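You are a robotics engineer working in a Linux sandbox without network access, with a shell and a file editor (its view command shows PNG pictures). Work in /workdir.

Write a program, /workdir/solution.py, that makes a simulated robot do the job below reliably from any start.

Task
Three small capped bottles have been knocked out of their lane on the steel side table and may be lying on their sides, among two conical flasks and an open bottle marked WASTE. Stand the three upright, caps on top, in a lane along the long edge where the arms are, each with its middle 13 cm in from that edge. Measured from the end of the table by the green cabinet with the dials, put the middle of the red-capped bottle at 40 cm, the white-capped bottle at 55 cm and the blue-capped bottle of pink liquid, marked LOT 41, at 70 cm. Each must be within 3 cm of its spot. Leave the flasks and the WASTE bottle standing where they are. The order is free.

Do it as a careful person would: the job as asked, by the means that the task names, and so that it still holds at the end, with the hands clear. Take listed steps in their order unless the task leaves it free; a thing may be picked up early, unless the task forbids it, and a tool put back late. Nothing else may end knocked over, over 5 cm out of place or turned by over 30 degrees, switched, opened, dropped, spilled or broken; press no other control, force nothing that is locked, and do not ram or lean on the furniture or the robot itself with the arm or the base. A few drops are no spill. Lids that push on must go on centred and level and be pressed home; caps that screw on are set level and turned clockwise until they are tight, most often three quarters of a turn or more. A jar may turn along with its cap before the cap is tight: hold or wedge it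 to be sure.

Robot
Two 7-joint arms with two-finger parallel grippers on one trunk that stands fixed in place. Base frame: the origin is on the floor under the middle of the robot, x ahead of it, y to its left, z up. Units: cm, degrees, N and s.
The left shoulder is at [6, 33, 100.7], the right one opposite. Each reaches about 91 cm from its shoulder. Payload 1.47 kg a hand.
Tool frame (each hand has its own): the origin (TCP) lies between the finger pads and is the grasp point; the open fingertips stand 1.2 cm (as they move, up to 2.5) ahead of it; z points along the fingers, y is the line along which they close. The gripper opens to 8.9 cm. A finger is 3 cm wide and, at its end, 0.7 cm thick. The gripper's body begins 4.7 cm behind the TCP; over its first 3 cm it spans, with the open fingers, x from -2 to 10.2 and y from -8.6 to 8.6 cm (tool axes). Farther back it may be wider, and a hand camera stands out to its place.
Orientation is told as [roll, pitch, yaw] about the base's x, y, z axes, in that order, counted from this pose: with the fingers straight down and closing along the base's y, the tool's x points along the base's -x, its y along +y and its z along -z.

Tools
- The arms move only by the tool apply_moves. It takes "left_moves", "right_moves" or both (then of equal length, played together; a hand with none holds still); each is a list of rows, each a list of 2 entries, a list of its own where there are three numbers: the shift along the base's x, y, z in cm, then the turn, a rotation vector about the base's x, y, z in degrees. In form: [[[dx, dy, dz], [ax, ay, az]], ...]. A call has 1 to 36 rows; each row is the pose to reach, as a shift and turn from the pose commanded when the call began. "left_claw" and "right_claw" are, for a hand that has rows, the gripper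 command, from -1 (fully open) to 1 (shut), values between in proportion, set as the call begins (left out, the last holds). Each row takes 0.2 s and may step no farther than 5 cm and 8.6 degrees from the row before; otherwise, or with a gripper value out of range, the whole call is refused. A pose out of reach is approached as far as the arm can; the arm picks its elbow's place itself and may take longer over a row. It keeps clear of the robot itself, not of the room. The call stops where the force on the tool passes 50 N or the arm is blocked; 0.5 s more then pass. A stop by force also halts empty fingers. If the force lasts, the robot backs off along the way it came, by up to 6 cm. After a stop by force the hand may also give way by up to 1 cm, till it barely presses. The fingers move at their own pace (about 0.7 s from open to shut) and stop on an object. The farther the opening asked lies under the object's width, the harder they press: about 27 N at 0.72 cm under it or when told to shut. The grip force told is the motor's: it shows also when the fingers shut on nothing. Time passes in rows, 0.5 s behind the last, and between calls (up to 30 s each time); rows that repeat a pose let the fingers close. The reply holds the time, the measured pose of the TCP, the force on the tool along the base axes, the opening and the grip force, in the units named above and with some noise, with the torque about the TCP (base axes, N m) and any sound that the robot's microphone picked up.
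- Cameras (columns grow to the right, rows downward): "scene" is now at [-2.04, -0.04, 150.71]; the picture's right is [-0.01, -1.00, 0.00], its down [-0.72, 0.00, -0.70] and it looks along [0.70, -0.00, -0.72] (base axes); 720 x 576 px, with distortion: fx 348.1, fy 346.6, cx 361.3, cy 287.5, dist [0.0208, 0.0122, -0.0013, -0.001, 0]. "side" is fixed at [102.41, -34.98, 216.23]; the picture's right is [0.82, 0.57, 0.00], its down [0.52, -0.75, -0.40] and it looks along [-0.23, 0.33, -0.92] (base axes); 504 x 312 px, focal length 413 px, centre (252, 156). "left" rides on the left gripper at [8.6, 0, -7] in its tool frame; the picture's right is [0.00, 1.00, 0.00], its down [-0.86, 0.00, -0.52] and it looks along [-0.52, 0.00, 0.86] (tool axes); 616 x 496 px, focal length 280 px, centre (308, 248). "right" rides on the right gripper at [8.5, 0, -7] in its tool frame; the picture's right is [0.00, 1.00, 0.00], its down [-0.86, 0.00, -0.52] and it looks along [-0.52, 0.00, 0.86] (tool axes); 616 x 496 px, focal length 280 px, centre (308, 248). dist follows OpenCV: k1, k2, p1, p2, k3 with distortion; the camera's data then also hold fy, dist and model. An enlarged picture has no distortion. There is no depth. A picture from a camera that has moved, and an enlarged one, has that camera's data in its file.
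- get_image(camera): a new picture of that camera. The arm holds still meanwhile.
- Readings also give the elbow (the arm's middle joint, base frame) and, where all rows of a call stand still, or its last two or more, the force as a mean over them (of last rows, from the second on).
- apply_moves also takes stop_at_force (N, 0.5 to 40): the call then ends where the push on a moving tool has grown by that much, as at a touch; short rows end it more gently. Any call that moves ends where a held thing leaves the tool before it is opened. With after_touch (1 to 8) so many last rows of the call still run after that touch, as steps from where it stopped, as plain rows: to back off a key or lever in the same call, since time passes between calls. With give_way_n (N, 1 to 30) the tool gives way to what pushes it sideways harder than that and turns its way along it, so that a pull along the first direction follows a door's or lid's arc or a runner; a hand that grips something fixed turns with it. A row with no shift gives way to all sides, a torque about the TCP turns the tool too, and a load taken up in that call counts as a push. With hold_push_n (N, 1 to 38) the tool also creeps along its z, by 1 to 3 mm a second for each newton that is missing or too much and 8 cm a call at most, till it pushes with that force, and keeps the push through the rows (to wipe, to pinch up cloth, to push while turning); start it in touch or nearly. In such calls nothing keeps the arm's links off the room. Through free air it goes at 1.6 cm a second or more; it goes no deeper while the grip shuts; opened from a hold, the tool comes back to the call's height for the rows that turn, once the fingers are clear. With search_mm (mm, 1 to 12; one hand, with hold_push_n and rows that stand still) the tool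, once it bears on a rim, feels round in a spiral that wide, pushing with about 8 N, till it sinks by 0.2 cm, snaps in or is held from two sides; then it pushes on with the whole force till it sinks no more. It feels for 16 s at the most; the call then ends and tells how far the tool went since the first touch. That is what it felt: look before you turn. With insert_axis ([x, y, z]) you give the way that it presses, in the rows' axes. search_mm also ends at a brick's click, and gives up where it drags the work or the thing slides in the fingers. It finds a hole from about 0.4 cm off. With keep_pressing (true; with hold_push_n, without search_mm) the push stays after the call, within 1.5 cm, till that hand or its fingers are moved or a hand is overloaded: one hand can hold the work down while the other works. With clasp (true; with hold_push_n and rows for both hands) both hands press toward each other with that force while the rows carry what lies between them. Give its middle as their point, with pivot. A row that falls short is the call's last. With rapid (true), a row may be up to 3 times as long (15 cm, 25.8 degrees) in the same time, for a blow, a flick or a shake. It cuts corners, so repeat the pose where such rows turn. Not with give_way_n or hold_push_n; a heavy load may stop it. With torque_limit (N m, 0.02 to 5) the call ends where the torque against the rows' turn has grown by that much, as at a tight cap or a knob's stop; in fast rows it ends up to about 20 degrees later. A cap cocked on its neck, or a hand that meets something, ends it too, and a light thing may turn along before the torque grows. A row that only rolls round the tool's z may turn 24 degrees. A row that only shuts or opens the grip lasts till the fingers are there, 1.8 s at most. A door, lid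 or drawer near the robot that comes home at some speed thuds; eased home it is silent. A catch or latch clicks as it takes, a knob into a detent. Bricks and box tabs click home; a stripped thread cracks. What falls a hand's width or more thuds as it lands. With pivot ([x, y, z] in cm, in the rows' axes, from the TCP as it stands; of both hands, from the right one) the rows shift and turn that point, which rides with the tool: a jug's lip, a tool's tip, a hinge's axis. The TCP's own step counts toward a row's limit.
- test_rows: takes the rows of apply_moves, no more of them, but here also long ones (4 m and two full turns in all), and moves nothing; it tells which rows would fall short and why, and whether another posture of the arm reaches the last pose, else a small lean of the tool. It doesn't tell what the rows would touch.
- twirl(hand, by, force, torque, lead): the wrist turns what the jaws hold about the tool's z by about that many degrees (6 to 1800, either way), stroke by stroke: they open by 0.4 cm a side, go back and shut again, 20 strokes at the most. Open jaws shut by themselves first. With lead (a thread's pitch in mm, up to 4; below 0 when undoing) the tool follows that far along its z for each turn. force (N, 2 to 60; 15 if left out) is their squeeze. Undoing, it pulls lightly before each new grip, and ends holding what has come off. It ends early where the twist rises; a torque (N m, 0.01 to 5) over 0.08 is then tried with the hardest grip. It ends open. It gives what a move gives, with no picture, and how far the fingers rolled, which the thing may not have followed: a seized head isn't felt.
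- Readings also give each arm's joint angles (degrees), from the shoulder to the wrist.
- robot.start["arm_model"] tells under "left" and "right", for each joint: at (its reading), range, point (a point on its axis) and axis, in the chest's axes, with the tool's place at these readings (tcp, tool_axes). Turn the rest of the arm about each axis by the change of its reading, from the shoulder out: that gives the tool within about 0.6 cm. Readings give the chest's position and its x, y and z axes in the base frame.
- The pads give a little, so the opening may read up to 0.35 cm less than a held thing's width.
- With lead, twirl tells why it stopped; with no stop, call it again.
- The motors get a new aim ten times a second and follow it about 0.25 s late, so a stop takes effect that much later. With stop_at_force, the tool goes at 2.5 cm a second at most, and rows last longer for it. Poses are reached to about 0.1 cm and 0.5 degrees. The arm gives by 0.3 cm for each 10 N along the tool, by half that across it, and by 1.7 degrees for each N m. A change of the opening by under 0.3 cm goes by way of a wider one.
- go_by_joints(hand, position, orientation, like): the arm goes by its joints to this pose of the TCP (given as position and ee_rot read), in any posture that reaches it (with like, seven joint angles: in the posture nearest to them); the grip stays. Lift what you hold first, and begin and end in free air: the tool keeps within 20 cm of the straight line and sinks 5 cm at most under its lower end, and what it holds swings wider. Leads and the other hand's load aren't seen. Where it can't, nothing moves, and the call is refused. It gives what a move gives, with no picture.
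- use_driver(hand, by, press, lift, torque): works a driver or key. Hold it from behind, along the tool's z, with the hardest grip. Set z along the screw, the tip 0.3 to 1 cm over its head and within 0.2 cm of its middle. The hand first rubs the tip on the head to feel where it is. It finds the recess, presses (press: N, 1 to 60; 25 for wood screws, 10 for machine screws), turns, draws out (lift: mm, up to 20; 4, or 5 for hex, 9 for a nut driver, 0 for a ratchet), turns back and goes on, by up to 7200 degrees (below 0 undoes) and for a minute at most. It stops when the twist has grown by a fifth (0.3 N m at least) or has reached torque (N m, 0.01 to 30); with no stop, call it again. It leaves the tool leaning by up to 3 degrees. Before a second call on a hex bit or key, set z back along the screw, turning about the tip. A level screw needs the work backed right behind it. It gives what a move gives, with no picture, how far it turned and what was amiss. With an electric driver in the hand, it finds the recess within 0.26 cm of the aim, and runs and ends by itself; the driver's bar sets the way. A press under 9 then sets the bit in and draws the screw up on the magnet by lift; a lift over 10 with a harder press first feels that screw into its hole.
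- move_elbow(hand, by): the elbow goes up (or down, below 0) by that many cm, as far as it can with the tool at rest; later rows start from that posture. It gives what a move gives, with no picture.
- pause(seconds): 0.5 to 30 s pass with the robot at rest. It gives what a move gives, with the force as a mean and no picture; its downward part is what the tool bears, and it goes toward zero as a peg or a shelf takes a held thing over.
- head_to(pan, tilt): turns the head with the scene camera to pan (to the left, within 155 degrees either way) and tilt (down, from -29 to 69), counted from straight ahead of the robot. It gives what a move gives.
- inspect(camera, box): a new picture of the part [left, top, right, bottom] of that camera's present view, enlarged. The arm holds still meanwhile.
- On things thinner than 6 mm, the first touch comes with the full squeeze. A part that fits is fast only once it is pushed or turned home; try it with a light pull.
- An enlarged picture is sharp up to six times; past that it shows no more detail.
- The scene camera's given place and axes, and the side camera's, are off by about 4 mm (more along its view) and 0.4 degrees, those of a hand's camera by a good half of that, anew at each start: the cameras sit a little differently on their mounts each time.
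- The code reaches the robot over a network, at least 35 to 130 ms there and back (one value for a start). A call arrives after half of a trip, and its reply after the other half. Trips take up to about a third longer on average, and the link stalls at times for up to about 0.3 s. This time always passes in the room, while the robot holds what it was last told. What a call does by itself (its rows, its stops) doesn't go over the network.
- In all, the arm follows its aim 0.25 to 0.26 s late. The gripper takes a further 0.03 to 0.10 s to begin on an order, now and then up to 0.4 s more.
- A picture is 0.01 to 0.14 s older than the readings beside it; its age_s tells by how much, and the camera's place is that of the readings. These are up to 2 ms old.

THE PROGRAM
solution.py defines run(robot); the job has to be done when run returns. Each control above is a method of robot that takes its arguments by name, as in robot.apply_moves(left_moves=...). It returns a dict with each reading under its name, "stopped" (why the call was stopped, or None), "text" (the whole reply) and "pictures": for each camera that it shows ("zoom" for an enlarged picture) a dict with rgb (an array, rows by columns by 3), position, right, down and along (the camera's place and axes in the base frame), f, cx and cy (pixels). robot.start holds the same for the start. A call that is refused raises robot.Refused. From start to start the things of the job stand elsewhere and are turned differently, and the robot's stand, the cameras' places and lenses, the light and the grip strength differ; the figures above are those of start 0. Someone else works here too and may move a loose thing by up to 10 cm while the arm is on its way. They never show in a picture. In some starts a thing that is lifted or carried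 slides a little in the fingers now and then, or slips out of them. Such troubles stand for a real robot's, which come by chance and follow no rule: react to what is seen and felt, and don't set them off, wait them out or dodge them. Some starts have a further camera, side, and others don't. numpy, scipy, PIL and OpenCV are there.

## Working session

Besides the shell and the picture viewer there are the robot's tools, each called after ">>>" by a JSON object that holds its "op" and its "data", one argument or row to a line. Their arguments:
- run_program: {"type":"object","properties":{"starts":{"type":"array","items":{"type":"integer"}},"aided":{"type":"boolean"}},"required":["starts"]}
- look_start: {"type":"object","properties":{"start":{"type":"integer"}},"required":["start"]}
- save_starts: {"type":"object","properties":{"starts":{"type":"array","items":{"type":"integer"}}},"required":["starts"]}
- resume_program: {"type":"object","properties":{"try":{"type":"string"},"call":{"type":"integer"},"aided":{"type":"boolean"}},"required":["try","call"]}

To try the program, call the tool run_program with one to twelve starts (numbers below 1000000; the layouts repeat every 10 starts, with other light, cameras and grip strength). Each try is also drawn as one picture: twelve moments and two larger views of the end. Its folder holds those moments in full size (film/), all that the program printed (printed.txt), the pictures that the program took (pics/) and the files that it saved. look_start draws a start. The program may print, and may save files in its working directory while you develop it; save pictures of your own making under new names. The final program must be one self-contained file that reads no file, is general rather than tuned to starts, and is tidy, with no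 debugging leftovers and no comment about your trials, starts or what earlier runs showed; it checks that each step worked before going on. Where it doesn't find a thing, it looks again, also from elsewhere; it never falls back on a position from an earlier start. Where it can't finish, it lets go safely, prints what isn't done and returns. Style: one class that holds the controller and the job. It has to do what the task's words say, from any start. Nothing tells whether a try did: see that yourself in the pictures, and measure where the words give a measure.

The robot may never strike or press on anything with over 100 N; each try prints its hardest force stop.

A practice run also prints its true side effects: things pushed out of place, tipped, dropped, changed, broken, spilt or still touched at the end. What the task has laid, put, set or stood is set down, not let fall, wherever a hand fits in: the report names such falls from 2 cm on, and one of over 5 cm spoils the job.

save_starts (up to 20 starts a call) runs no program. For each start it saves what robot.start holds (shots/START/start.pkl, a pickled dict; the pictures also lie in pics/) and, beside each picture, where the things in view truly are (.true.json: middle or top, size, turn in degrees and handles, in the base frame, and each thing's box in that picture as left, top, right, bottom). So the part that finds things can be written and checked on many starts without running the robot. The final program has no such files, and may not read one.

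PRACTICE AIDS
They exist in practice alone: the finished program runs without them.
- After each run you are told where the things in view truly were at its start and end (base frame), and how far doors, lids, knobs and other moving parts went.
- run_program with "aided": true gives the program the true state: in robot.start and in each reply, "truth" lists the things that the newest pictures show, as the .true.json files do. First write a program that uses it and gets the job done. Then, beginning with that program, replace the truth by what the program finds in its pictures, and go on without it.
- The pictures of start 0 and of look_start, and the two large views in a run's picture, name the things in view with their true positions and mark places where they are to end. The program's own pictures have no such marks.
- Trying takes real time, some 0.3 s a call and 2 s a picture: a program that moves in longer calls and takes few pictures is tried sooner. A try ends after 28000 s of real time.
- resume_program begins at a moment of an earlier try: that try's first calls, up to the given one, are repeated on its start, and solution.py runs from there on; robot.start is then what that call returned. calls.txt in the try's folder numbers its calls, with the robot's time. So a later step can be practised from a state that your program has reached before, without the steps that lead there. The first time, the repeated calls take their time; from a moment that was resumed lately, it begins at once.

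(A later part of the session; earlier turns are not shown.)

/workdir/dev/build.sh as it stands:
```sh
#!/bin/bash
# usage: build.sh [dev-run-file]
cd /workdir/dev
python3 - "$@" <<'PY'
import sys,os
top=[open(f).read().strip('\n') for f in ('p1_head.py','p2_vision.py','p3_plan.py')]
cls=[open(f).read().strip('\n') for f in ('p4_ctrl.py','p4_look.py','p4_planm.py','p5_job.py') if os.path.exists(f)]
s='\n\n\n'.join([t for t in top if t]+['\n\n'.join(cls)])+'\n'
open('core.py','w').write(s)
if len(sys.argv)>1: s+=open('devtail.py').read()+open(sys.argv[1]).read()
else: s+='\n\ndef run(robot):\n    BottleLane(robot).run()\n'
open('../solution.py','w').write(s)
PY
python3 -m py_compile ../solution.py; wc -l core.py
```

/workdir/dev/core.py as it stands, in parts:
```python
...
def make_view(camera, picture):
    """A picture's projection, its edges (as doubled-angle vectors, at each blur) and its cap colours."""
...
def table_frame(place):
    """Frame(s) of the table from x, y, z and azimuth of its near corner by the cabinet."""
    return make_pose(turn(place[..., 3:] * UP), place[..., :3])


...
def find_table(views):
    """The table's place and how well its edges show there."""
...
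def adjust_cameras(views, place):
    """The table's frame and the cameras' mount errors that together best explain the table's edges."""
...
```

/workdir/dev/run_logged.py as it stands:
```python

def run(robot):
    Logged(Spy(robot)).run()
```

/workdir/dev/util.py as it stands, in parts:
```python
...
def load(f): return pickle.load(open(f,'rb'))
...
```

>>> {"op": "run_program", "data": {
  "starts": [150210,261321,372432,483543,594654,605765,716876,827987,938098,49109,170320,281431]
}}

```text
start 150210: the program ran to its end; ended at 154 s after 90 calls; force stops 0; side effects: none; picture: runs/019_start150210/film.png
truly, at the start (base frame, cm): pure water bottle middle [62.9, -1.6, 88.1], turned 91.0 degrees; side table top top [85.0, 0.0, 85.0], turned 180.0 degrees; sample bottle middle [66.4, 16.5, 87.8], turned 90.0 degrees; standard bottle middle [63.1, -17.6, 87.8], turned 90.0 degrees; bottle cap middle [58.1, -17.6, 87.8], turned 90.0 degrees; bottle cap middle [61.4, 16.5, 87.8], turned 90.0 degrees; bottle cap middle [57.1, -1.6, 88.1], turned 91.0 degrees
truly, at the end (base frame, cm): pure water bottle middle [60.2, -0.8, 91.4], turned -116.0 degrees; side table top top [85.0, 0.0, 85.0], turned 180.0 degrees; sample bottle middle [60.4, 14.0, 90.6], turned -114.0 degrees; standard bottle middle [60.3, -16.6, 90.6], turned 70.0 degrees; bottle cap middle [60.3, -16.6, 95.7], turned 70.0 degrees; bottle cap middle [60.4, 14.0, 95.7], turned -114.0 degrees; bottle cap middle [60.2, -0.8, 97.2], turned -116.0 degrees; conical flask middle [73.0, -17.1, 92.2], turned -179.0 degrees; conical flask middle [76.2, 17.0, 92.2], turned 180.0 degrees

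start 261321: the program ran to its end; ended at 192 s after 116 calls; force stops 0; side effects: none; picture: runs/019_start261321/film.png
truly, at the start (base frame, cm): pure water bottle middle [70.3, 11.6, 88.1], turned 91.0 degrees; side table top top [85.0, 5.0, 85.0], turned 180.0 degrees; sample bottle middle [73.8, 28.6, 87.8], turned 90.0 degrees; standard bottle middle [70.5, -4.8, 87.8], turned 90.0 degrees
truly, at the end (base frame, cm): pure water bottle middle [60.9, 4.2, 91.4], turned -146.0 degrees; side table top top [85.0, 5.0, 85.0], turned 180.0 degrees; sample bottle middle [60.9, 19.2, 90.6], turned -111.0 degrees; standard bottle middle [60.6, -10.5, 90.6], turned 89.0 degrees; bottle cap middle [60.9, 19.2, 95.7], turned -111.0 degrees; bottle cap middle [60.6, -10.5, 95.7], turned 89.0 degrees; bottle cap middle [60.9, 4.2, 97.2], turned -146.0 degrees

start 372432: the program ran to its end; ended at 150 s after 90 calls; force stops 0; side effects: none; picture: runs/019_start372432/film.png
truly, at the start (base frame, cm): pure water bottle middle [63.5, -1.5, 88.1], turned 91.0 degrees; side table top top [85.0, 0.0, 85.0], turned 180.0 degrees; sample bottle middle [67.0, 16.5, 87.8], turned 90.0 degrees; standard bottle middle [63.7, -17.6, 87.8], turned 90.0 degrees; bottle cap middle [62.0, 16.5, 87.8], turned 90.0 degrees
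truly, at the end (base frame, cm): pure water bottle middle [60.2, -0.9, 91.4], turned 20.0 degrees; side table top top [85.0, 0.0, 85.0], turned 180.0 degrees; sample bottle middle [60.1, 14.0, 90.6], turned -114.0 degrees; standard bottle middle [60.2, -16.1, 90.6], turned 71.0 degrees; bottle cap middle [60.2, -16.1, 95.7], turned 71.0 degrees; bottle cap middle [60.1, 14.0, 95.7], turned -114.0 degrees; bottle cap middle [60.2, -0.9, 97.2], turned 20.0 degrees; conical flask middle [73.5, -17.0, 92.2], turned 180.0 degrees; conical flask middle [76.9, 17.0, 92.2], turned 179.0 degrees

start 483543: the program ran to its end; ended at 145 s after 94 calls; force stops 0; side effects: none; picture: runs/019_start483543/film.png
truly, at the start (base frame, cm): pure water bottle middle [66.9, -1.2, 88.1], turned 91.0 degrees; side table top top [85.0, 0.0, 85.0], turned 180.0 degrees; sample bottle middle [70.3, 16.6, 87.8], turned 90.0 degrees; standard bottle middle [67.1, -17.6, 87.8], turned 90.0 degrees; bottle cap middle [65.3, 16.6, 87.8], turned 90.0 degrees; bottle cap middle [61.1, -1.3, 88.1], turned 91.0 degrees
truly, at the end (base frame, cm): pure water bottle middle [60.2, -1.4, 91.4], turned -125.0 degrees; side table top top [85.0, 0.0, 85.0], turned 180.0 degrees; sample bottle middle [60.1, 13.8, 90.6], turned -115.0 degrees; standard bottle middle [60.2, -16.5, 90.6], turned 57.0 degrees; bottle cap middle [60.2, -16.5, 95.7], turned 57.0 degrees; bottle cap middle [60.1, 13.8, 95.7], turned -115.0 degrees; bottle cap middle [60.2, -1.4, 97.2], turned -125.0 degrees; conical flask middle [76.9, -17.0, 92.2], turned -180.0 degrees

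start 594654: the program ran to its end; ended at 152 s after 94 calls; force stops 0; side effects: none; picture: runs/019_start594654/film.png
truly, at the start (base frame, cm): pure water bottle middle [70.3, -13.8, 88.1], turned 91.0 degrees; side table top top [85.0, 0.0, 85.0], turned 180.0 degrees; sample bottle middle [73.8, 2.1, 87.7], turned 88.0 degrees; standard bottle middle [70.5, -31.8, 87.8], turned 90.0 degrees
truly, at the end (base frame, cm): pure water bottle middle [60.1, -0.9, 91.4], turned 86.0 degrees; side table top top [85.0, 0.0, 85.0], turned 180.0 degrees; sample bottle middle [60.2, 13.7, 90.6], turned -105.0 degrees; standard bottle middle [60.4, -16.3, 90.6], turned 66.0 degrees; bottle cap middle [60.4, -16.3, 95.7], turned 66.0 degrees; bottle cap middle [60.2, 13.7, 95.7], turned -105.0 degrees; bottle cap middle [60.1, -0.9, 97.2], turned 86.0 degrees; conical flask middle [80.3, -31.2, 92.2], turned 180.0 degrees

start 605765: the program ran to its end; ended at 155 s after 93 calls; force stops 0; side effects: none; picture: runs/019_start605765/film.png
truly, at the start (base frame, cm): pure water bottle middle [75.3, -14.0, 88.1], turned 91.0 degrees; side table top top [90.0, 5.0, 85.0], turned 180.0 degrees; sample bottle middle [78.8, 3.7, 87.7], turned 88.0 degrees; standard bottle middle [75.5, -30.2, 87.8], turned 90.0 degrees
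truly, at the end (base frame, cm): pure water bottle middle [65.0, 4.1, 91.4], turned 46.0 degrees; side table top top [90.0, 5.0, 85.0], turned 180.0 degrees; sample bottle middle [64.9, 19.2, 90.6], turned -104.0 degrees; standard bottle middle [65.0, -11.0, 90.6], turned 66.0 degrees; bottle cap middle [64.9, 19.2, 95.7], turned -104.0 degrees; bottle cap middle [65.0, -11.0, 95.7], turned 66.0 degrees; bottle cap middle [65.0, 4.1, 97.2], turned 46.0 degrees

start 716876: the program ran to its end; ended at 144 s after 91 calls; force stops 0; side effects: none; picture: runs/019_start716876/film.png
truly, at the start (base frame, cm): pure water bottle middle [70.3, -12.2, 88.1], turned 91.0 degrees; side table top top [85.0, -5.0, 85.0], turned -180.0 degrees; sample bottle middle [73.7, 4.6, 87.8], turned 90.0 degrees; standard bottle middle [70.5, -29.1, 87.8], turned 91.0 degrees
truly, at the end (base frame, cm): pure water bottle middle [59.7, -5.2, 91.4], turned 91.0 degrees; side table top top [85.0, -5.0, 85.0], turned -180.0 degrees; sample bottle middle [59.8, 8.7, 90.6], turned -119.0 degrees; standard bottle middle [59.8, -20.7, 90.6], turned 84.0 degrees; bottle cap middle [59.8, -20.7, 95.7], turned 84.0 degrees; bottle cap middle [59.8, 8.7, 95.7], turned -119.0 degrees; bottle cap middle [59.7, -5.2, 97.2], turned 91.0 degrees; conical flask middle [80.5, -29.1, 92.2], turned -179.0 degrees

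start 827987: the program ran to its end; ended at 150 s after 92 calls; force stops 0; side effects: none; picture: runs/019_start827987/film.png
truly, at the start (base frame, cm): pure water bottle middle [75.3, -8.7, 88.1], turned 91.0 degrees; side table top top [90.0, 5.0, 85.0], turned -180.0 degrees; sample bottle middle [78.8, 7.6, 87.8], turned 90.0 degrees; standard bottle middle [75.5, -26.7, 87.8], turned 90.0 degrees
truly, at the end (base frame, cm): pure water bottle middle [65.0, 4.4, 91.4], turned 69.0 degrees; side table top top [90.0, 5.0, 85.0], turned -180.0 degrees; sample bottle middle [64.8, 18.4, 90.6], turned -98.0 degrees; standard bottle middle [64.8, -10.4, 90.6], turned 80.0 degrees; bottle cap middle [64.8, 18.4, 95.7], turned -98.0 degrees; bottle cap middle [64.8, -10.4, 95.7], turned 80.0 degrees; bottle cap middle [65.0, 4.4, 97.2], turned 69.0 degrees

start 938098: the program ran to its end; ended at 151 s after 90 calls; force stops 0; side effects: none; picture: runs/019_start938098/film.png
truly, at the start (base frame, cm): pure water bottle middle [70.3, -9.7, 88.1], turned 91.0 degrees; side table top top [85.0, 0.0, 85.0], turned 180.0 degrees; sample bottle middle [73.8, 6.9, 87.7], turned 88.0 degrees; standard bottle middle [70.5, -27.1, 87.8], turned 90.0 degrees
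truly, at the end (base frame, cm): pure water bottle middle [60.0, -1.2, 91.4], turned 76.0 degrees; side table top top [85.0, 0.0, 85.0], turned 180.0 degrees; sample bottle middle [60.0, 13.6, 90.6], turned -120.0 degrees; standard bottle middle [60.0, -16.0, 90.6], turned 97.0 degrees; bottle cap middle [60.0, -16.0, 95.7], turned 97.0 degrees; bottle cap middle [60.0, 13.6, 95.7], turned -120.0 degrees; bottle cap middle [60.0, -1.2, 97.2], turned 76.0 degrees; conical flask middle [80.3, -26.5, 92.2], turned -180.0 degrees

start 49109: the program ran to its end; ended at 154 s after 92 calls; force stops 0; side effects: none; picture: runs/019_start49109/film.png
truly, at the start (base frame, cm): pure water bottle middle [75.3, -5.2, 88.1], turned 91.0 degrees; side table top top [90.0, 0.0, 85.0], turned -180.0 degrees; sample bottle middle [78.8, 8.3, 87.8], turned 90.0 degrees; standard bottle middle [75.5, -21.2, 87.8], turned 90.0 degrees
truly, at the end (base frame, cm): pure water bottle middle [65.1, -0.9, 91.4], turned 16.0 degrees; side table top top [90.0, 0.0, 85.0], turned -180.0 degrees; sample bottle middle [65.0, 14.3, 90.6], turned 164.0 degrees; standard bottle middle [65.1, -15.9, 90.6], turned 82.0 degrees; bottle cap middle [65.1, -15.9, 95.7], turned 82.0 degrees; bottle cap middle [65.0, 14.3, 95.7], turned 164.0 degrees; bottle cap middle [65.1, -0.9, 97.2], turned 16.0 degrees

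start 170320: the program ran to its end; ended at 146 s after 91 calls; force stops 0; side effects: none; picture: runs/019_start170320/film.png
truly, at the start (base frame, cm): pure water bottle middle [62.9, -1.6, 88.1], turned 91.0 degrees; side table top top [85.0, 0.0, 85.0], turned 180.0 degrees; sample bottle middle [66.4, 16.5, 87.8], turned 90.0 degrees; standard bottle middle [63.1, -17.6, 87.8], turned 90.0 degrees
truly, at the end (base frame, cm): pure water bottle middle [60.1, -1.5, 91.4], turned -116.0 degrees; side table top top [85.0, 0.0, 85.0], turned 180.0 degrees; sample bottle middle [59.9, 13.5, 90.6], turned -115.0 degrees; standard bottle middle [60.1, -16.1, 90.6], turned 40.0 degrees; bottle cap middle [60.1, -16.1, 95.7], turned 40.0 degrees; bottle cap middle [59.9, 13.5, 95.7], turned -115.0 degrees; bottle cap middle [60.1, -1.5, 97.2], turned -116.0 degrees; conical flask middle [73.0, -17.0, 92.2], turned -180.0 degrees; conical flask middle [76.3, 17.0, 92.2], turned 179.0 degrees

start 281431: the program ran to its end; ended at 155 s after 90 calls; force stops 0; side effects: none; picture: runs/019_start281431/film.png
truly, at the start (base frame, cm): pure water bottle middle [70.3, 11.6, 88.1], turned 91.0 degrees; side table top top [85.0, 5.0, 85.0], turned -180.0 degrees; sample bottle middle [73.8, 28.6, 87.8], turned 90.0 degrees; standard bottle middle [70.5, -4.8, 87.8], turned 90.0 degrees
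truly, at the end (base frame, cm): pure water bottle middle [59.9, 3.6, 91.4], turned -124.0 degrees; side table top top [85.0, 5.0, 85.0], turned -180.0 degrees; sample bottle middle [59.7, 18.6, 90.6], turned -135.0 degrees; standard bottle middle [59.8, -10.4, 90.6], turned 91.0 degrees; bottle cap middle [59.7, 18.6, 95.7], turned -135.0 degrees; bottle cap middle [59.8, -10.4, 95.7], turned 91.0 degrees; bottle cap middle [59.9, 3.6, 97.2], turned -124.0 degrees
```

View /workdir/runs/019_start261321/film.png

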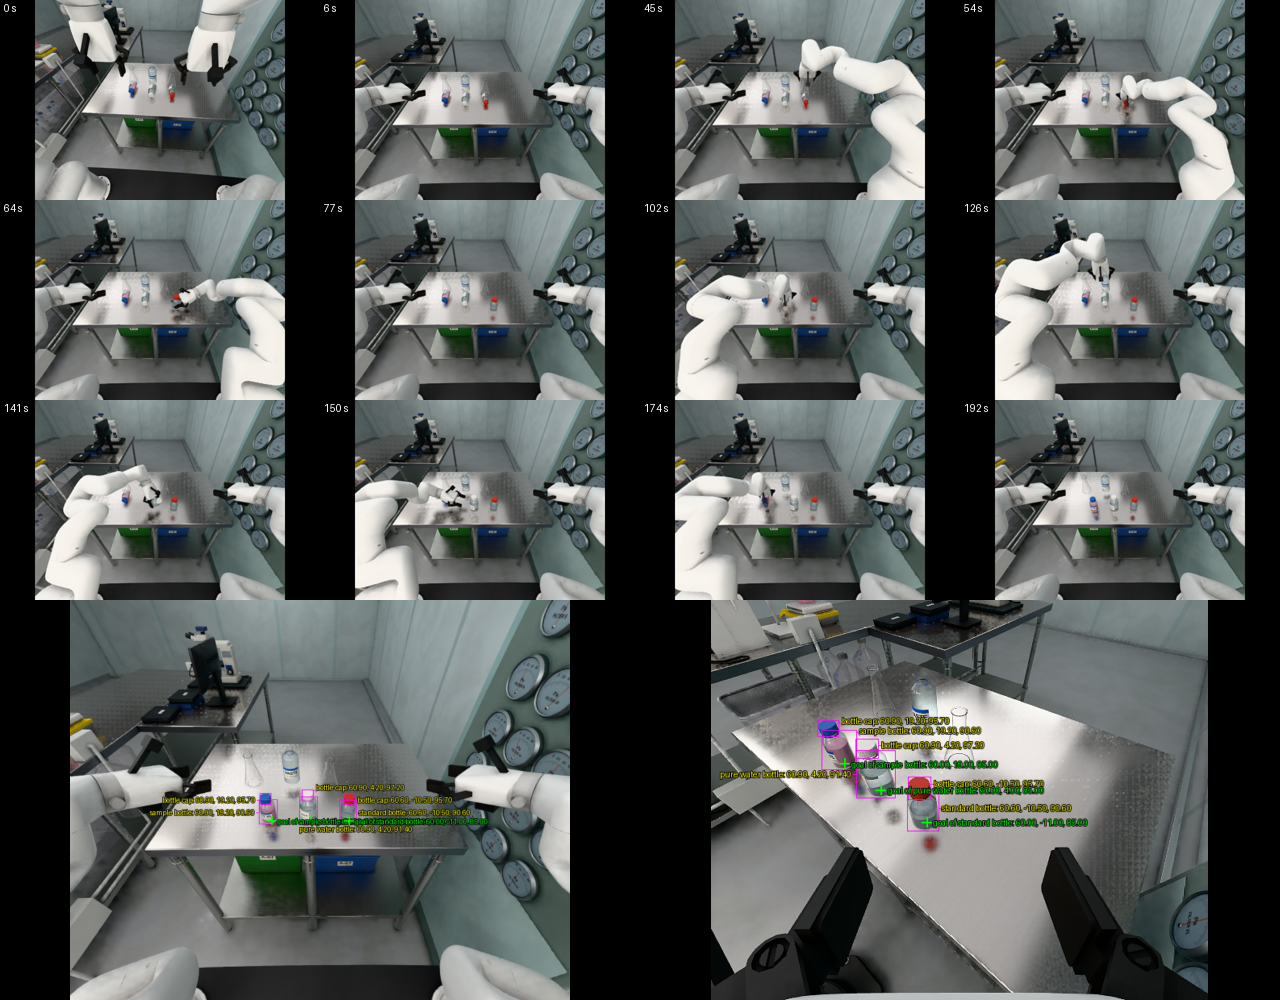

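```bash
cd /workdir/runs; for r in 019_*; do echo "$r printed: $(wc -c < $r/printed.txt) left: $(grep -c 'left the tool' $r/calls.txt)"; done; cut -c1-220 019_start261321/calls.txt
```

```text
019_start150210 printed: 0 left: 0
019_start170320 printed: 0 left: 0
019_start261321 printed: 0 left: 0
019_start281431 printed: 0 left: 0
019_start372432 printed: 0 left: 0
019_start483543 printed: 0 left: 0
019_start49109 printed: 0 left: 0
019_start594654 printed: 0 left: 0
019_start605765 printed: 0 left: 0
019_start716876 printed: 0 left: 0
019_start827987 printed: 0 left: 0
019_start938098 printed: 0 left: 0
1 3.0 s go_by_joints
2 5.2 s go_by_joints
3 6.3 s head_to
4 6.4 s get_image
5 6.7 s get_image
6 6.8 s get_image
7 12.1 s inspect
8 12.3 s get_image
9 12.4 s get_image
10 45.1 s go_by_joints
11 47.2 s apply_moves
12 47.3 s inspect
13 47.5 s get_image
14 47.7 s get_image
15 48.4 s get_image
16 48.8 s test_rows
17 54.0 s apply_moves
18 55.8 s apply_moves
19 55.9 s inspect
20 56.1 s get_image
21 56.2 s get_image
22 59.3 s apply_moves
23 59.4 s inspect
24 59.5 s get_image
25 59.7 s get_image
26 62.7 s apply_moves
27 64.5 s apply_moves
28 64.5 s inspect
29 64.7 s get_image
30 64.9 s get_image
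31 66.6 s apply_moves
32 66.6 s inspect
33 66.8 s get_image
34 67.0 s get_image
35 69.3 s apply_moves
36 70.6 s apply_moves
37 70.7 s test_rows
38 70.8 s test_rows
39 72.5 s apply_moves
40 74.1 s apply_moves
41 76.5 s go_by_joints
42 76.6 s inspect
43 76.8 s get_image
44 76.9 s get_image
45 93.8 s go_by_joints
46 96.0 s apply_moves
47 96.0 s inspect
48 96.2 s get_image
49 96.3 s get_image
50 97.1 s get_image
51 97.4 s test_rows
52 102.5 s apply_moves
53 102.5 s test_rows
54 102.6 s test_rows
55 104.3 s apply_moves
56 105.7 s apply_moves
57 107.4 s apply_moves
58 109.8 s go_by_joints
59 109.9 s inspect
60 110.0 s get_image
61 110.2 s get_image
62 126.2 s go_by_joints
63 127.6 s apply_moves
64 127.6 s inspect
65 127.8 s get_image
66 128.0 s get_image
67 128.9 s get_image
68 129.3 s test_rows
69 134.2 s apply_moves
70 135.5 s apply_moves
71 135.6 s inspect
72 135.8 s get_image
73 135.9 s get_image
74 138.4 s apply_moves
75 141.3 s apply_moves
76 143.5 s apply_moves
77 143.5 s inspect
78 143.7 s get_image
79 143.9 s get_image
80 146.5 s apply_moves
81 147.9 s apply_moves
82 148.0 s test_rows
83 148.0 s test_rows
84 149.9 s apply_moves
85 151.7 s apply_moves
86 154.6 s go_by_joints
87 154.7 s inspect
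88 154.9 s get_image
89 155.0 s get_image
90 164.8 s go_by_joints
91 167.0 s apply_moves
92 167.0 s inspect
93 167.2 s get_image
94 167.4 s get_image
95 168.2 s get_image
96 168.6 s test_rows
97 173.6 s apply_moves
98 175.3 s apply_moves
99 175.4 s inspect
100 175.6 s get_image
101 175.8 s get_image
102 178.6 s apply_moves
103 181.0 s apply_moves
104 181.1 s inspect
105 181.2 s get_image
106 181.4 s get_image
107 184.2 s apply_moves
108 185.8 s apply_moves
109 185.9 s test_rows
110 185.9 s test_rows
111 187.5 s apply_moves
112 189.1 s apply_moves
113 191.2 s go_by_joints
114 191.3 s inspect
115 191.5 s get_image
116 191.6 s get_image
```

```bash
cd /workdir && cp solution.py dev/final_019.py && cd dev && ./build.sh run_logged.py
```

```text
971 core.py
```

>>> {"op": "run_program", "data": {
  "starts": [261321]
}}

```text
start 261321: the program ran to its end; ended at 144 s after 90 calls; force stops 0; side effects: none; picture: runs/020_start261321/film.png
truly, at the start (base frame, cm): pure water bottle middle [70.3, 11.6, 88.1], turned 91.0 degrees; side table top top [85.0, 5.0, 85.0], turned 180.0 degrees; sample bottle middle [73.8, 28.6, 87.8], turned 90.0 degrees; standard bottle middle [70.5, -4.8, 87.8], turned 90.0 degrees
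truly, at the end (base frame, cm): pure water bottle middle [60.1, 3.6, 91.4], turned -139.0 degrees; side table top top [85.0, 5.0, 85.0], turned 180.0 degrees; sample bottle middle [60.2, 18.6, 90.6], turned -109.0 degrees; standard bottle middle [60.1, -11.1, 90.6], turned 91.0 degrees; bottle cap middle [60.2, 18.6, 95.7], turned -109.0 degrees; bottle cap middle [60.1, -11.1, 95.7], turned 91.0 degrees; bottle cap middle [60.1, 3.6, 97.2], turned -139.0 degrees
```

```bash
cd /workdir; cat runs/020_start261321/log.txt | cut -c1-330
```

```text
  3.1 go_by l [46.0, 31.0, 115.6] w 8.87 g 0.1 Fz -0.3 J [-18, -44, -1, 148, 74, 55, -93] E [-10, 28, 125]
  5.3 go_by r [46.0, -31.1, 115.7] w 8.87 g 0.0 Fz -0.6 J [-18, -44, -1, 148, 74, 55, -93] E [-10, -28, 125]
  6.4 head_ r [46.0, -31.0, 115.7] w 8.87 g 0.1 Fz 0.4 J [-18, -44, -1, 148, 74, 55, -93] E [-10, -28, 126]
TABLE (array([ 47.1 , -51.08,  85.09]), np.float64(0.03))
 SEEN table 
   saved g000_table
 SEEN survey red[70.3, -4.8, 87.9][-1.0, -0.0, 0.0] 0.62; blue[73.5, 28.8, 87.9][-1.0, -0.01, 0.0] 0.64; waste[85.8, 12.7, 93.2]^ 0.35; white[70.0, 11.8, 88.2][-1.0, -0.02, 0.0] 0.32; flask[80.1, -4.3, 92.3]^ 0.33; flask[83.1, 29.9, 92.3]^ 0.33
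   saved g001_survey
PLAN red[60.1, -11.1, 90.9]^ 1.5 ('right', 25, 1, 0, 8.9) 21 92.8
  38.4 go_by r [66.2, -4.8, 110.1] w 8.87 g 0.0 Fz -0.4 J [27, 20, 2, 77, -14, 62, -147] E [19, -26, 126]
  39.7 apply r [66.0, -4.8, 97.4] w 8.87 g 0.0 Fz 0.5 J [27, 22, 2, 95, -18, 42, -141] E [20, -26, 126]
 SEEN near blue[73.6, 28.7, 87.9][-1.0, 0.0, 0.0] 0.44; waste[85.9, 12.8, 93.2]^ 0.30; white[70.2, 11.9, 88.2][-1.0, -0.01, 0.0] 0.32; flask[81.3, -4.0, 92.3]^ 0.21; flask[83.2, 30.1, 92.3]^ 0.29; red[70.6, -4.8, 87.9][-1.0, -0.02, 0.0] 0.71
   saved g002_near
  test_rows every row is in reach
  46.8 apply r [70.8, -4.6, 88.1] w 8.87 g 0.1 Fz 0.3 J [24, 37, 1, 88, -19, 34, -142] E [26, -24, 121]
  48.2 apply r [70.8, -4.6, 88.1] w 5.39 g 20.7 Fz -0.5 J [24, 37, 1, 88, -19, 34, -142] E [26, -24, 121]
 SEEN grip red[70.6, -4.6, 87.9][-1.0, -0.05, 0.0] 0.50
   saved g003_grip
 hold [-0.16 -0.    0.11] 1.3
  51.6 apply r [62.8, -7.6, 92.2] w 5.39 g 21.2 Fz -2.3 J [18, 41, 4, 66, 7, 82, -130] E [28, -26, 120]
  54.2 apply r [60.2, -11.4, 92.2] w 5.39 g 20.6 Fz -1.8 J [-8, 37, 11, 90, 56, 83, -127] E [28, -35, 121]
 SEEN held red[60.2, -11.4, 92.2][0.0, -0.02, 1.0] 0.71
   saved g004_held
 hold [ 0.11 -0.23 -0.05] 1.2
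  57.5 apply r [60.2, -11.4, 90.4] w 5.39 g 21.3 Fz -0.2 J [-8, 39, 11, 90, 55, 82, -128] E [28, -35, 120] !! TOUCH
  58.8 apply r [60.2, -11.4, 90.4] w 8.88 g 0.1 Fz 0.2 J [-8, 39, 11, 90, 55, 82, -128] E [28, -35, 120]
  test_rows every row is in reach
  test_rows every row is in reach
  60.7 apply r [62.6, -20.0, 94.5] w 8.88 g 0.0 Fz 0.8 J [-15, 42, 9, 78, 51, 93, -125] E [29, -38, 119]
  62.3 apply r [62.7, -20.1, 110.0] w 8.88 g 0.1 Fz -0.6 J [-17, 36, 12, 64, 53, 105, -109] E [27, -38, 121]
  64.7 go_by r [45.9, -31.0, 115.6] w 8.88 g 0.1 Fz 0.5 J [-18, -45, -1, 149, 74, 54, -93] E [-10, -28, 125]
 SEEN survey red[60.0, -11.0, 90.9]^ 0.75; blue[73.5, 28.7, 87.9][-1.0, -0.01, 0.0] 0.64; waste[85.8, 12.7, 93.2]^ 0.35; white[70.0, 11.7, 88.2][-1.0, -0.01, 0.0] 0.32; flask[80.0, -4.3, 92.3]^ 0.40; flask[83.1, 30.0, 92.3]^ 0.32
   saved g005_survey
PLAN white[60.1, 3.9, 91.7]^ 1.7 ('left', 25, 1, 0, 8.9) 21 93.4
  79.1 go_by l [66.0, 11.8, 110.1] w 8.87 g 0.0 Fz 0.0 J [22, 13, 0, 87, -11, 57, -153] E [17, 28, 128]
  81.2 apply l [66.2, 11.6, 97.2] w 8.87 g 0.1 Fz -0.5 J [22, 17, 0, 103, -15, 38, -147] E [19, 28, 127]
 SEEN near red[60.1, -11.2, 90.9]^ 0.51; blue[73.9, 28.7, 87.9][-1.0, 0.0, 0.0] 0.58; waste[86.1, 12.5, 93.2]^ 0.26; flask[80.2, -4.4, 92.3]^ 0.41; flask[83.3, 29.3, 92.3]^ 0.13; white[70.4, 11.5, 88.2][-1.0, -0.03, 0.0] 0.46
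   saved g006_near
  test_rows every row is in reach
  87.5 apply l [70.5, 11.6, 88.2] w 8.87 g 0.0 Fz 0.2 J [21, 31, -1, 97, -18, 30, -144] E [24, 26, 123]
  89.4 apply l [70.5, 11.6, 88.2] w 6.11 g 20.7 Fz 0.0 J [21, 31, -1, 97, -18, 30, -144] E [24, 26, 123]
 SEEN grip white[70.4, 11.4, 88.3][-1.0, -0.0, -0.0] 0.24
   saved g007_grip
 hold [ 0.08 -0.18  0.14] 1.6
  93.4 apply l [62.6, 8.5, 92.7] w 6.11 g 21.1 Fz -3.4 J [18, 38, 3, 69, 8, 80, -129] E [27, 26, 121]
  96.7 apply l [60.1, 3.8, 92.6] w 6.11 g 20.5 Fz -3.4 J [-1, 36, 13, 92, 61, 74, -123] E [27, 32, 121]
 SEEN held white[60.3, 3.9, 92.5]^ 0.37
   saved g008_held
 hold [ 0.21  0.11 -0.26] 0.6
  99.8 apply l [60.2, 3.7, 91.2] w 6.11 g 21.0 Fz -1.1 J [-1, 38, 13, 92, 61, 73, -125] E [28, 32, 121] !! TOUCH
  101.1 apply l [60.1, 3.7, 91.2] w 8.88 g 0.1 Fz -0.3 J [-1, 38, 13, 92, 61, 73, -125] E [28, 32, 121]
  test_rows every row is in reach
  test_rows every row is in reach
  102.8 apply l [62.1, 12.7, 95.5] w 8.88 g 0.0 Fz -0.3 J [-9, 36, 11, 86, 56, 84, -123] E [27, 35, 121]
  105.2 apply l [62.3, 12.6, 110.2] w 8.88 g 0.0 Fz 0.1 J [-10, 30, 12, 75, 57, 94, -108] E [25, 36, 124]
  108.1 go_by l [46.0, 30.9, 115.7] w 8.88 g 0.2 Fz -0.1 J [-18, -45, -1, 149, 75, 54, -94] E [-10, 28, 125]
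 SEEN survey red[60.0, -11.1, 90.9]^ 0.75; blue[73.5, 28.8, 87.9][-1.0, -0.01, 0.0] 0.64; waste[85.9, 12.7, 93.2]^ 0.36; white[59.8, 3.7, 91.7]^ 0.39; flask[80.0, -4.2, 92.3]^ 0.42; flask[83.1, 30.0, 92.3]^ 0.32
   saved g009_survey
PLAN blue[60.1, 18.9, 90.9]^ 6.2 ('left', 25, 1, 10, 8.9) 18 92.8
  117.5 go_by l [69.4, 28.0, 110.1] w 8.88 g 0.0 Fz 0.7 J [2, 13, 5, 88, -10, 56, -158] E [17, 32, 128]
  119.0 apply l [69.3, 27.9, 97.1] w 8.88 g 0.1 Fz 0.1 J [6, 16, 0, 105, -13, 36, -154] E [19, 32, 127]
 SEEN near red[60.0, -11.3, 90.9]^ 0.52; waste[86.1, 12.4, 93.2]^ 0.34; white[60.0, 3.4, 91.7]^ 0.24; flask[80.0, -4.4, 92.3]^ 0.32; flask[83.5, 29.5, 92.3]^ 0.13; blue[74.0, 28.4, 87.9][-1.0, 0.02, 0.0] 0.70
   saved g010_near
  test_rows every row is in reach
  126.1 apply l [74.0, 28.5, 88.4] w 8.88 g 0.0 Fz 0.0 J [4, 31, 1, 98, -13, 27, -157] E [25, 32, 123]
  127.9 apply l [74.0, 28.5, 88.4] w 5.56 g 20.3 Fz 0.8 J [4, 31, 1, 98, -13, 27, -157] E [25, 32, 123]
 SEEN grip blue[73.9, 28.4, 88.1][-0.99, -0.16, -0.0] 0.53
   saved g011_grip
 hold [-0.04 -0.07 -0.04] 0.5
  131.2 apply l [67.1, 23.7, 92.5] w 5.56 g 20.4 Fz -1.7 J [-1, 43, 4, 62, 15, 87, -124] E [30, 33, 119]
  133.6 apply l [60.0, 19.1, 91.9] w 5.56 g 20.4 Fz -2.6 J [-16, 23, 10, 113, 71, 68, -132] E [21, 36, 126]
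 SEEN held blue[60.3, 19.0, 91.9]^ 0.68
   saved g012_held
 hold [ 0.24  0.13 -0.05] 0.1
  136.6 apply l [60.1, 19.2, 90.5] w 5.56 g 21.2 Fz -0.8 J [-16, 24, 10, 113, 71, 67, -133] E [22, 37, 125] !! TOUCH
  138.0 apply l [60.1, 19.2, 90.5] w 8.89 g 0.1 Fz 0.1 J [-16, 24, 10, 113, 71, 67, -133] E [22, 37, 125]
  test_rows every row is in reach
  test_rows every row is in reach
  139.9 apply l [58.7, 28.2, 94.7] w 8.89 g 0.0 Fz -0.1 J [-23, 21, 6, 111, 64, 79, -131] E [20, 39, 126]
  141.4 apply l [58.7, 28.0, 110.1] w 8.89 g 0.1 Fz 0.3 J [-24, 10, 5, 101, 62, 89, -114] E [15, 37, 129]
  143.3 go_by l [45.9, 31.0, 115.7] w 8.89 g 0.0 Fz -0.6 J [-18, -45, -1, 149, 74, 54, -93] E [-10, 28, 125]
 SEEN survey red[60.0, -11.0, 90.9]^ 0.75; blue[60.0, 18.7, 90.9]^ 0.74; waste[85.9, 12.8, 93.2]^ 0.36; white[59.9, 3.8, 91.7]^ 0.38; flask[80.0, -4.2, 92.3]^ 0.40; flask[83.0, 30.0, 92.3]^ 0.40
   saved g013_survey
```

```bash
cd /workdir; ls runs/019_start261321/pics | head -30; cat runs/019_start261321/pics/$(ls runs/019_start261321/pics | grep json | head -1); echo; ls runs/020_start261321/pics | head; cat dev/t_table3.py; cat dev/util.py; cat dev/devtail.py; cat dev/run_logged.py
```

```text
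000_left.json
000_left.png
000_right.json
000_right.png
000_scene.json
000_scene.png
000_side.json
000_side.png
005_scene.json
005_scene.png
006_left.json
006_left.png
007_right.json
007_right.png
008_zoom.json
008_zoom.png
010_left.json
010_left.png
011_right.json
011_right.png
015_zoom.json
015_zoom.png
016_left.json
016_left.png
017_right.json
017_right.png
018_right.json
018_right.png
023_zoom.json
023_zoom.png
{"position": [24.67, 20.66, 135.29], "right": [0.0005, 1.0, -0.0016], "down": [0.8554, 0.0004, 0.5179], "along": [0.5179, -0.0017, -0.8554], "f": 280.1, "cx": 308.0, "cy": 248.0, "age_s": 0.032}
000_left.json
000_left.png
000_right.json
000_right.png
000_scene.json
000_scene.png
000_side.json
000_side.png
005_scene.json
005_scene.png
import sys,os,json,time,pickle; sys.path.insert(0,'/workdir/dev')
import core
from core import *
from util import load,glob
np.set_printoptions(suppress=True,linewidth=200,precision=2)
TOPS={0:(85,0),1:(85,5),2:(85,0),3:(85,0),4:(85,0),5:(90,5),6:(85,-5),7:(90,5),8:(85,0),9:(90,0)}
def corner(r): t=TOPS[int(r[-1])]; return np.array([t[0]-38,t[1]-56,85.])
def err(T,c): return np.r_[T[:3]@(13,55,0,1)-c-(13,55,0),np.degrees(T[1,0])]
def tviews(r):
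    d=load(r+'/start.pkl'); g=load(r+'/g000_table.pkl')['pics']
    if len(g)==1: g=g+load(r+'/g001_survey.pkl')['pics'][3:]
    return [make_view(c,d['pictures'][c]) for c in('scene','left','right')]+[make_view(p['cam'],p) for p in g]
RUNS=[r for r in sorted(glob.glob('/workdir/runs/*')) if os.path.exists(r+'/g001_survey.pkl')]
if __name__=='__main__':
  E=[]
  for r in RUNS:
    v=tviews(r); c=corner(r); f=r+'/coarse.pkl'
    if not os.path.exists(f) or len(sys.argv)>1: pickle.dump(find_table(v),open(f,'wb'))
    p,sc=load(f); t0=time.time(); T,e=adjust_cameras(v,p)
    print(r[14:].ljust(16),err(table_frame(p),c),round(sc,2),'->',err(T,c),np.round(e['scene'],1),np.abs(np.r_[e['left'],e['right']]).max().round(2),round(time.time()-t0,1)); E.append(np.r_[err(T,c),e['scene'],e['left'],e['right']])
  E=np.array(E); print(E.mean(0),E.std(0),sep='\n')
import numpy as np, cv2, pickle, glob
from PIL import Image
from scipy.spatial.transform import Rotation as Rot
R0=np.diag([-1.,1,-1])
def load(f): return pickle.load(open(f,'rb'))
def proj(p,P):
    P=np.asarray(P,float)-p['position']
    z=P@p['along']; x=P@p['right']/z; y=P@p['down']/z
    if 'dist' in p:
        k1,k2,p1,p2,k3=p['dist']; r2=x*x+y*y; g=1+k1*r2+k2*r2**2+k3*r2**3
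        x,y=x*g+2*p1*x*y+p2*(r2+2*x*x),y*g+p1*(r2+2*y*y)+2*p2*x*y
    return np.stack([p['cx']+p['f']*x,p['cy']+p.get('fy',p['f'])*y],-1)
def ray(p,uv):
    uv=np.asarray(uv,float)
    K=np.array([[p['f'],0,p['cx']],[0,p.get('fy',p['f']),p['cy']],[0,0,1]])
    n=cv2.undistortPoints(uv.reshape(-1,1,2),K,np.array(p.get('dist',np.zeros(5)))).reshape(uv.shape)
    return n[...,:1]*p['right']+n[...,1:]*p['down']+p['along']
def hit(p,uv,z):
    d=ray(p,uv); return p['position']+d*((z-p['position'][2])/d[...,2:])
def mont(ims,cols,out,scale=1):
    ims=[cv2.resize(i,None,fx=scale,fy=scale,interpolation=cv2.INTER_AREA) if scale!=1 else i for i in ims]
    ims=[Image.fromarray(i) for i in ims]
    w=max(i.width for i in ims); h=max(i.height for i in ims)
    W=Image.new('RGB',(w*cols,h*((len(ims)+cols-1)//cols)))
    for k,i in enumerate(ims): W.paste(i,((k%cols)*w,(k//cols)*h))
    W.save(out)
def pose(st,h): return np.array(st[h+'_position']),Rot.from_euler('xyz',st[h+'_ee_rot'],degrees=True).as_matrix()@R0
def line(im,p,A,B,col,n=12):
    q=proj(p,np.linspace(A,B,n)); cv2.polylines(im,[np.round(q*16).astype(np.int32)],False,col,1,cv2.LINE_AA,4)


# ================================================================ development only
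import pickle, time
NAMES = {'standard bottle': 'red', 'pure water bottle': 'white', 'sample bottle': 'blue'}

class Spy:
    """Logs calls, saves pictures and keeps the latest truth."""
    def __init__(s, robot):
        s.r = robot; s.start = robot.start; s.Refused = robot.Refused; s.n = 0; s.corner = None; s.tag = ''; s.true = {}; s.last = robot.start
        s.log = open('log.txt', 'w', buffering=1); s.note(robot.start); s.group = []
        pickle.dump(robot.start, open('start.pkl', 'wb'))
    def say(s, *a): print(*a, file=s.log)
    def note(s, r):
        T = r.get('truth') or []
        caps = [np.array(t['centre']) for t in T if t['name'] == 'bottle cap']
        for t in T:
            if t['name'] == 'side table top': s.corner = np.array(t['top']) - [38, 56, 0]
            if t['name'] in NAMES:
                n = NAMES[t['name']]; c = np.array(t['centre']); L = t['size'][2]
                near = [k for k in caps if abs(np.linalg.norm(k - c) - (L / 2 - .62)) < .2]
                if near: ax = unit(near[0] - c)
                elif t['tilt'] < 3: ax = UP
                elif n in s.true: ax = s.true[n].axis
                else: ax = np.array([-1., 0, 0])
                if n not in s.true:
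                    s.true[n + '_o'] = Thing('waste' if n == 'white' else 'flask', np.array([c[0] + (15.6 if n == 'white' else 9.8), c[1] + .6, 85]), UP)
                s.true[n] = Thing(n, c - ax * L / 2, ax)
        for t in T:
            if t['name'] in ('waste bottle', 'conical flask'):
                c = np.array(t['centre']); nm = 'waste' if 'waste' in t['name'] else 'flask'
                ks = [k for k in s.true if s.true[k].name == nm]
                if ks:
                    k = min(ks, key=lambda k: np.linalg.norm(s.true[k].foot - c)); s.true[k] = Thing(nm, np.array([c[0], c[1], 85]), UP)
    def flush(s, tag, **extra):
        pickle.dump(dict(tag=tag, pics=s.group, true=[tuple(t) for t in s.true.values()], corner=getattr(s, 'corner', None), state={k: v for k, v in s.last.items() if k not in ('pictures', 'truth', 'arm_model')}, **extra), open(f'g{s.n:03d}_{tag}.pkl', 'wb'))
        s.say(f'   saved g{s.n:03d}_{tag}', *[fmt(s.true[n]) for n in SPOTS if n in s.true])
        s.n += 1; s.group = []
    def __getattr__(s, name):
        def call(**kw):
            try: r = getattr(s.r, name)(**kw)
            except s.Refused as e:
                s.say('REFUSED', name, e); raise
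            if r.get('pictures'):
                s.note(r); p = dict(list(r['pictures'].values())[0]); p['cam'] = kw.get('camera'); p['box'] = kw.get('box'); s.group.append(p)
            elif name == 'test_rows': s.say('  test_rows', r['text'])
            else:
                s.last = r
                h = kw.get('hand') or ('left' if 'left_moves' in kw else 'right')
                extra = [l for l in r['text'].split('\n') if not l.startswith(('left_', 'right_', 'time', 'chest', 'head')) and 'joints allow' not in l]
                extra = ['TOUCH' if 'as much as was asked' in l else l for l in extra]
                s.say(f"  {r['time']:.1f} {name[:5]} {h[0]}", np.round(r[h + '_position'], 1).tolist(), 'w', r[h + '_width'], 'g', r[h + '_finger_force'], 'Fz', r[h + '_force'][2], 'J', np.round(r[h + '_joint angles']).astype(int).tolist(), 'E', np.round(r[h + '_elbow']).astype(int).tolist(), *(['!!'] + extra if extra else []))
            return r
        return call

def fmt(t): return f"{t.name}{middle_of(t).round(1).tolist()}" + ('^' if t.axis[2] > .9999 else str(t.axis.round(2).tolist()))

SCORES = []
_best_match = best_match
def best_match(*a):
    r = _best_match(*a); SCORES.append(r); return r

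class Logged(BottleLane):
    def report(self, tag, **extra):
        self.robot.say(' SEEN', tag, '; '.join(f'{fmt(t)} {s:.2f}' for t, s in SCORES))
        self.robot.flush(tag, table=self.table, seen=[(tuple(t), s) for t, s in SCORES], things=[tuple(t) for t in self.things], **extra); SCORES.clear()
    def locate_table(self):
        r = super().locate_table(); self.robot.say('TABLE', r and (self.table[:3, 3].round(2), np.degrees(self.table[1, 0]).round(2))); self.report('table'); return r
    def survey(self):
        super().survey(); self.report('survey')
    def look_closely(self, hand, bottle):
        old = list(self.things); r = super().look_closely(hand, bottle); self.report('near', name=bottle.name, hand=hand)
        for b in self.things[len(old):]: self.robot.say('EVENT moved', fmt(b))
        if r is None: self.robot.say('EVENT gone', fmt(bottle))
        return r
    def look_in_hand(self, hand, expected, lifted):
        r = super().look_in_hand(hand, expected, lifted); self.report('held' if lifted else 'grip', name=expected.name, hand=hand, expected=tuple(expected))
        d, a = middle_of(r) - middle_of(expected), np.linalg.norm(swing(r.axis, expected.axis))
        self.robot.say(('EVENT slid' if lifted else 'EVENT off') if np.linalg.norm(d) > .9 or a > 4 else ' hold', d.round(2), a.round(1)); return r
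    def moves_aside(self, bottle, grasps):
        r = super().moves_aside(bottle, grasps)
        if len(grasps) == 1: self.robot.say('EVENT aside', r and (fmt(r[0].target), round(r[0].cost, 1)))
        return r
    def carry_out(self, plan):
        self.robot.say('PLAN', fmt(plan.target), round(plan.cost, 1), tuple(plan.grasp[1:6]), len(plan.path), plan.path[:, 2, 3].max().round(1))
        n = len(self.failures); super().carry_out(plan)
        if len(self.failures) > n: self.robot.say('EVENT failure', self.failures[-1])

def seed_of(robot): return int(abs(sum(robot.start['left_position']) * 100 + robot.start['right_position'][0] * 7700))

def run(robot):
    Logged(Spy(robot)).run()
```

```bash
cd /workdir/dev; nproc; cat > t_table4.py <<'E'
import sys,os,json,time,pickle; sys.path.insert(0,'/workdir/dev')
import core
from core import *
from util import load,glob
from PIL import Image
from multiprocessing import Pool
np.set_printoptions(suppress=True,linewidth=200,precision=2)
TOPS={0:(85,0),1:(85,5),2:(85,0),3:(85,0),4:(85,0),5:(90,5),6:(85,-5),7:(90,5),8:(85,0),9:(90,0)}
def corner(r): t=TOPS[int(r[-1])]; return np.array([t[0]-38,t[1]-56,85.])
def err(T,c): return np.r_[T[:3]@(13,55,0,1)-c-(13,55,0),np.degrees(T[1,0])]
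def pic(f):
    p=json.load(open(f[:-4]+'.json')); p['rgb']=np.array(Image.open(f).convert('RGB')); return p
def tviews(r):
    fs=[f'{r}/pics/000_{c}.png' for c in ('scene','left','right')]+[f for f in sorted(glob.glob(r+'/pics/*.png')) if '/000_' not in f][:3]
    return [make_view(f.split('_')[-1][:-4],pic(f)) for f in fs]
def one(r):
    cv2.setNumThreads(1)
    v=tviews(r); c=corner(r); f=r+'/coarse.pkl'
    if not os.path.exists(f): pickle.dump(find_table(v),open(f,'wb'))
    p,sc=load(f); T,e=adjust_cameras(v,p)
    print(r[14:].ljust(16),err(table_frame(p),c),round(sc,2),'->',err(T,c),np.round(e['scene'],1),np.round(e['left'],1),np.round(e['right'],1),flush=True)
    return err(T,c)
if __name__=='__main__':
    R=sorted(sum((glob.glob(f'/workdir/runs/{a}*') for a in sys.argv[1:]),[]))
    E=np.array(Pool(4).map(one,R)); print(E.mean(0),E.std(0),sep='\n')
E
OMP_NUM_THREADS=1 python3 t_table4.py 019 020; grep -h TABLE ../runs/01[2-8]*/log.txt | sed -E 's/.*, +([0-9.]+) *\]\).*/\1/' | sort -n | tr '\n' ' '
```

```text
2
019_start281431  [ 0.36 -0.22  0.05  0.15] 0.33 -> [-0.09  0.02  0.46  0.21] [-0.  -0.2  0.1  0.3  0.1  0.1] [ 0.   0.2 -0.9 -0.1 -0.   0.3] [-0.   0.3 -0.1 -0.1 -0.1  0.1]
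019_start170320  [-0.1 -0.1  0.1  0. ] 0.3 -> [-0.04 -0.23  0.14  0.12] [-0.  -0.6  0.   0.   0.1  0.5] [ 0.1 -0.1  0.1 -0.2 -0.   0. ] [-0.   0.1  0.1 -0.1  0.3 -0.1]
019_start261321  [-0.14 -0.09  0.15  0.25] 0.3 -> [ 0.75 -0.38 -1.07 -0.07] [ 0.3 -0.3  2.1  0.4 -0.3 -0.1] [-0.1  0.4  1.3  0.2  0.1 -0. ] [-0.6 -0.2  1.8 -0.1 -0.4  0. ]
019_start150210  [ 0.01 -0.29 -0.15  0.25] 0.29 -> [ 0.31 -0.23 -0.35  0.14] [-0.1 -0.3  0.7 -0.2  0.2  0.1] [ 0.  -0.   0.5 -0.3  0.   0.2] [-0.2  0.1  0.6  0.1 -0.1 -0.1]
019_start372432  [-0.01 -0.07  0.   -0.3 ] 0.32 -> [ 0.2  -0.1  -0.1   0.15] [-0.1 -0.8  0.3  0.3 -0.   0.3] [-0.1  0.1  0.1 -0.1  0.2  0.1] [-0.1  0.1  0.3  0.1 -0.   0.2]
019_start483543  [ 0.11 -0.12  0.    0.15] 0.3 -> [ 0.14 -0.39 -0.17  0.24] [-0.2 -0.5  0.3  0.2  0.2  0.3] [ 0.2  0.1  0.8 -0.1 -0.  -0. ] [-0.2 -0.   0.1 -0.1  0.1  0.2]
019_start49109   [ 0.2  -0.1   0.55  0.  ] 0.27 -> [ 0.03 -0.01  0.    0.03] [-0.   0.1 -0.3  0.6 -0.4  0.1] [-0.1  0.3 -0.   0.1 -0.1 -0. ] [ 0.1  0.1  0.6 -0.1  0.   0. ]
019_start594654  [ 0.24  0.27  0.   -0.35] 0.29 -> [ 0.27 -0.15 -0.3   0.11] [ 0.  -0.5  0.3  0.4 -0.3  0.3] [-0.1  0.1  0.1 -0.1  0.1  0.3] [-0.3 -0.   0.5 -0.3  0.   0.3]
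019_start716876  [-0.05  0.1   0.05  0.  ] 0.28 -> [-0.13  0.02  0.32  0.07] [ 0.1 -0.2  0.8 -0.1 -0.1  0.1] [ 0.2  0.3  0.1 -0.1  0.1  0.1] [-0.  -0.1  0.  -0.1  0.   0.1]
019_start605765  [-0.01  0.12 -0.25 -0.15] 0.31 -> [-0.04 -0.11  0.09 -0.03] [ 0.  -0.4  0.2  0.  -0.1  0.1] [-0.1  0.3  0.  -0.2  0.1 -0. ] [ 0.   0.5 -0.1 -0.  -0.   0.2]
019_start938098  [ 0.1  -0.02  0.15 -0.1 ] 0.31 -> [ 0.01 -0.26  0.11  0.1 ] [-0.  -0.3 -0.3  0.2 -0.   0.4] [-0.   0.   0.3 -0.2  0.2  0.1] [-0.3  0.4  0.1 -0.3  0.1  0.1]
019_start827987  [-0.35 -1.35  0.1   0.  ] 0.3 -> [-0.25 -0.08  0.51  0.01] [-0.1 -0.6 -0.3 -0.1  0.5  0.2] [-0.2  0.1  0.2  0.2  0.1 -0. ] [ 0.2  0.3 -0.3 -0.1 -0.  -0.1]
020_start261321  [-0.14 -0.09  0.15  0.25] 0.3 -> [ 0.07 -0.07  0.09  0.03] [ 0.2 -0.6  0.8  0.3 -0.2 -0.1] [-0.1  0.5 -0.1  0.1 -0.  -0. ] [ 0.   0.   0.  -0.2 -0.1  0. ]
[ 0.09 -0.15 -0.02  0.09]
[0.24 0.13 0.39 0.09]
84.45 84.55 84.57 84.57 84.57 84.66 84.66 84.72 84.72 84.77 84.77 84.79 84.81 84.82 84.84 84.85 84.85 84.87 84.87 84.89 84.89 84.91 84.92 84.92 84.93 84.95 84.97 85.01 85.02 85.03 85.03 85.04 85.05 85.06 85.07 85.1 85.1 85.11 85.12 85.18 85.18 85.18 85.19 85.19 85.21 85.22 85.26 85.26 85.26 85.26 85.27 85.28 85.31 85.31 85.37 85.37 85.38 85.39 85.4 85.41 85.42 85.44 
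```

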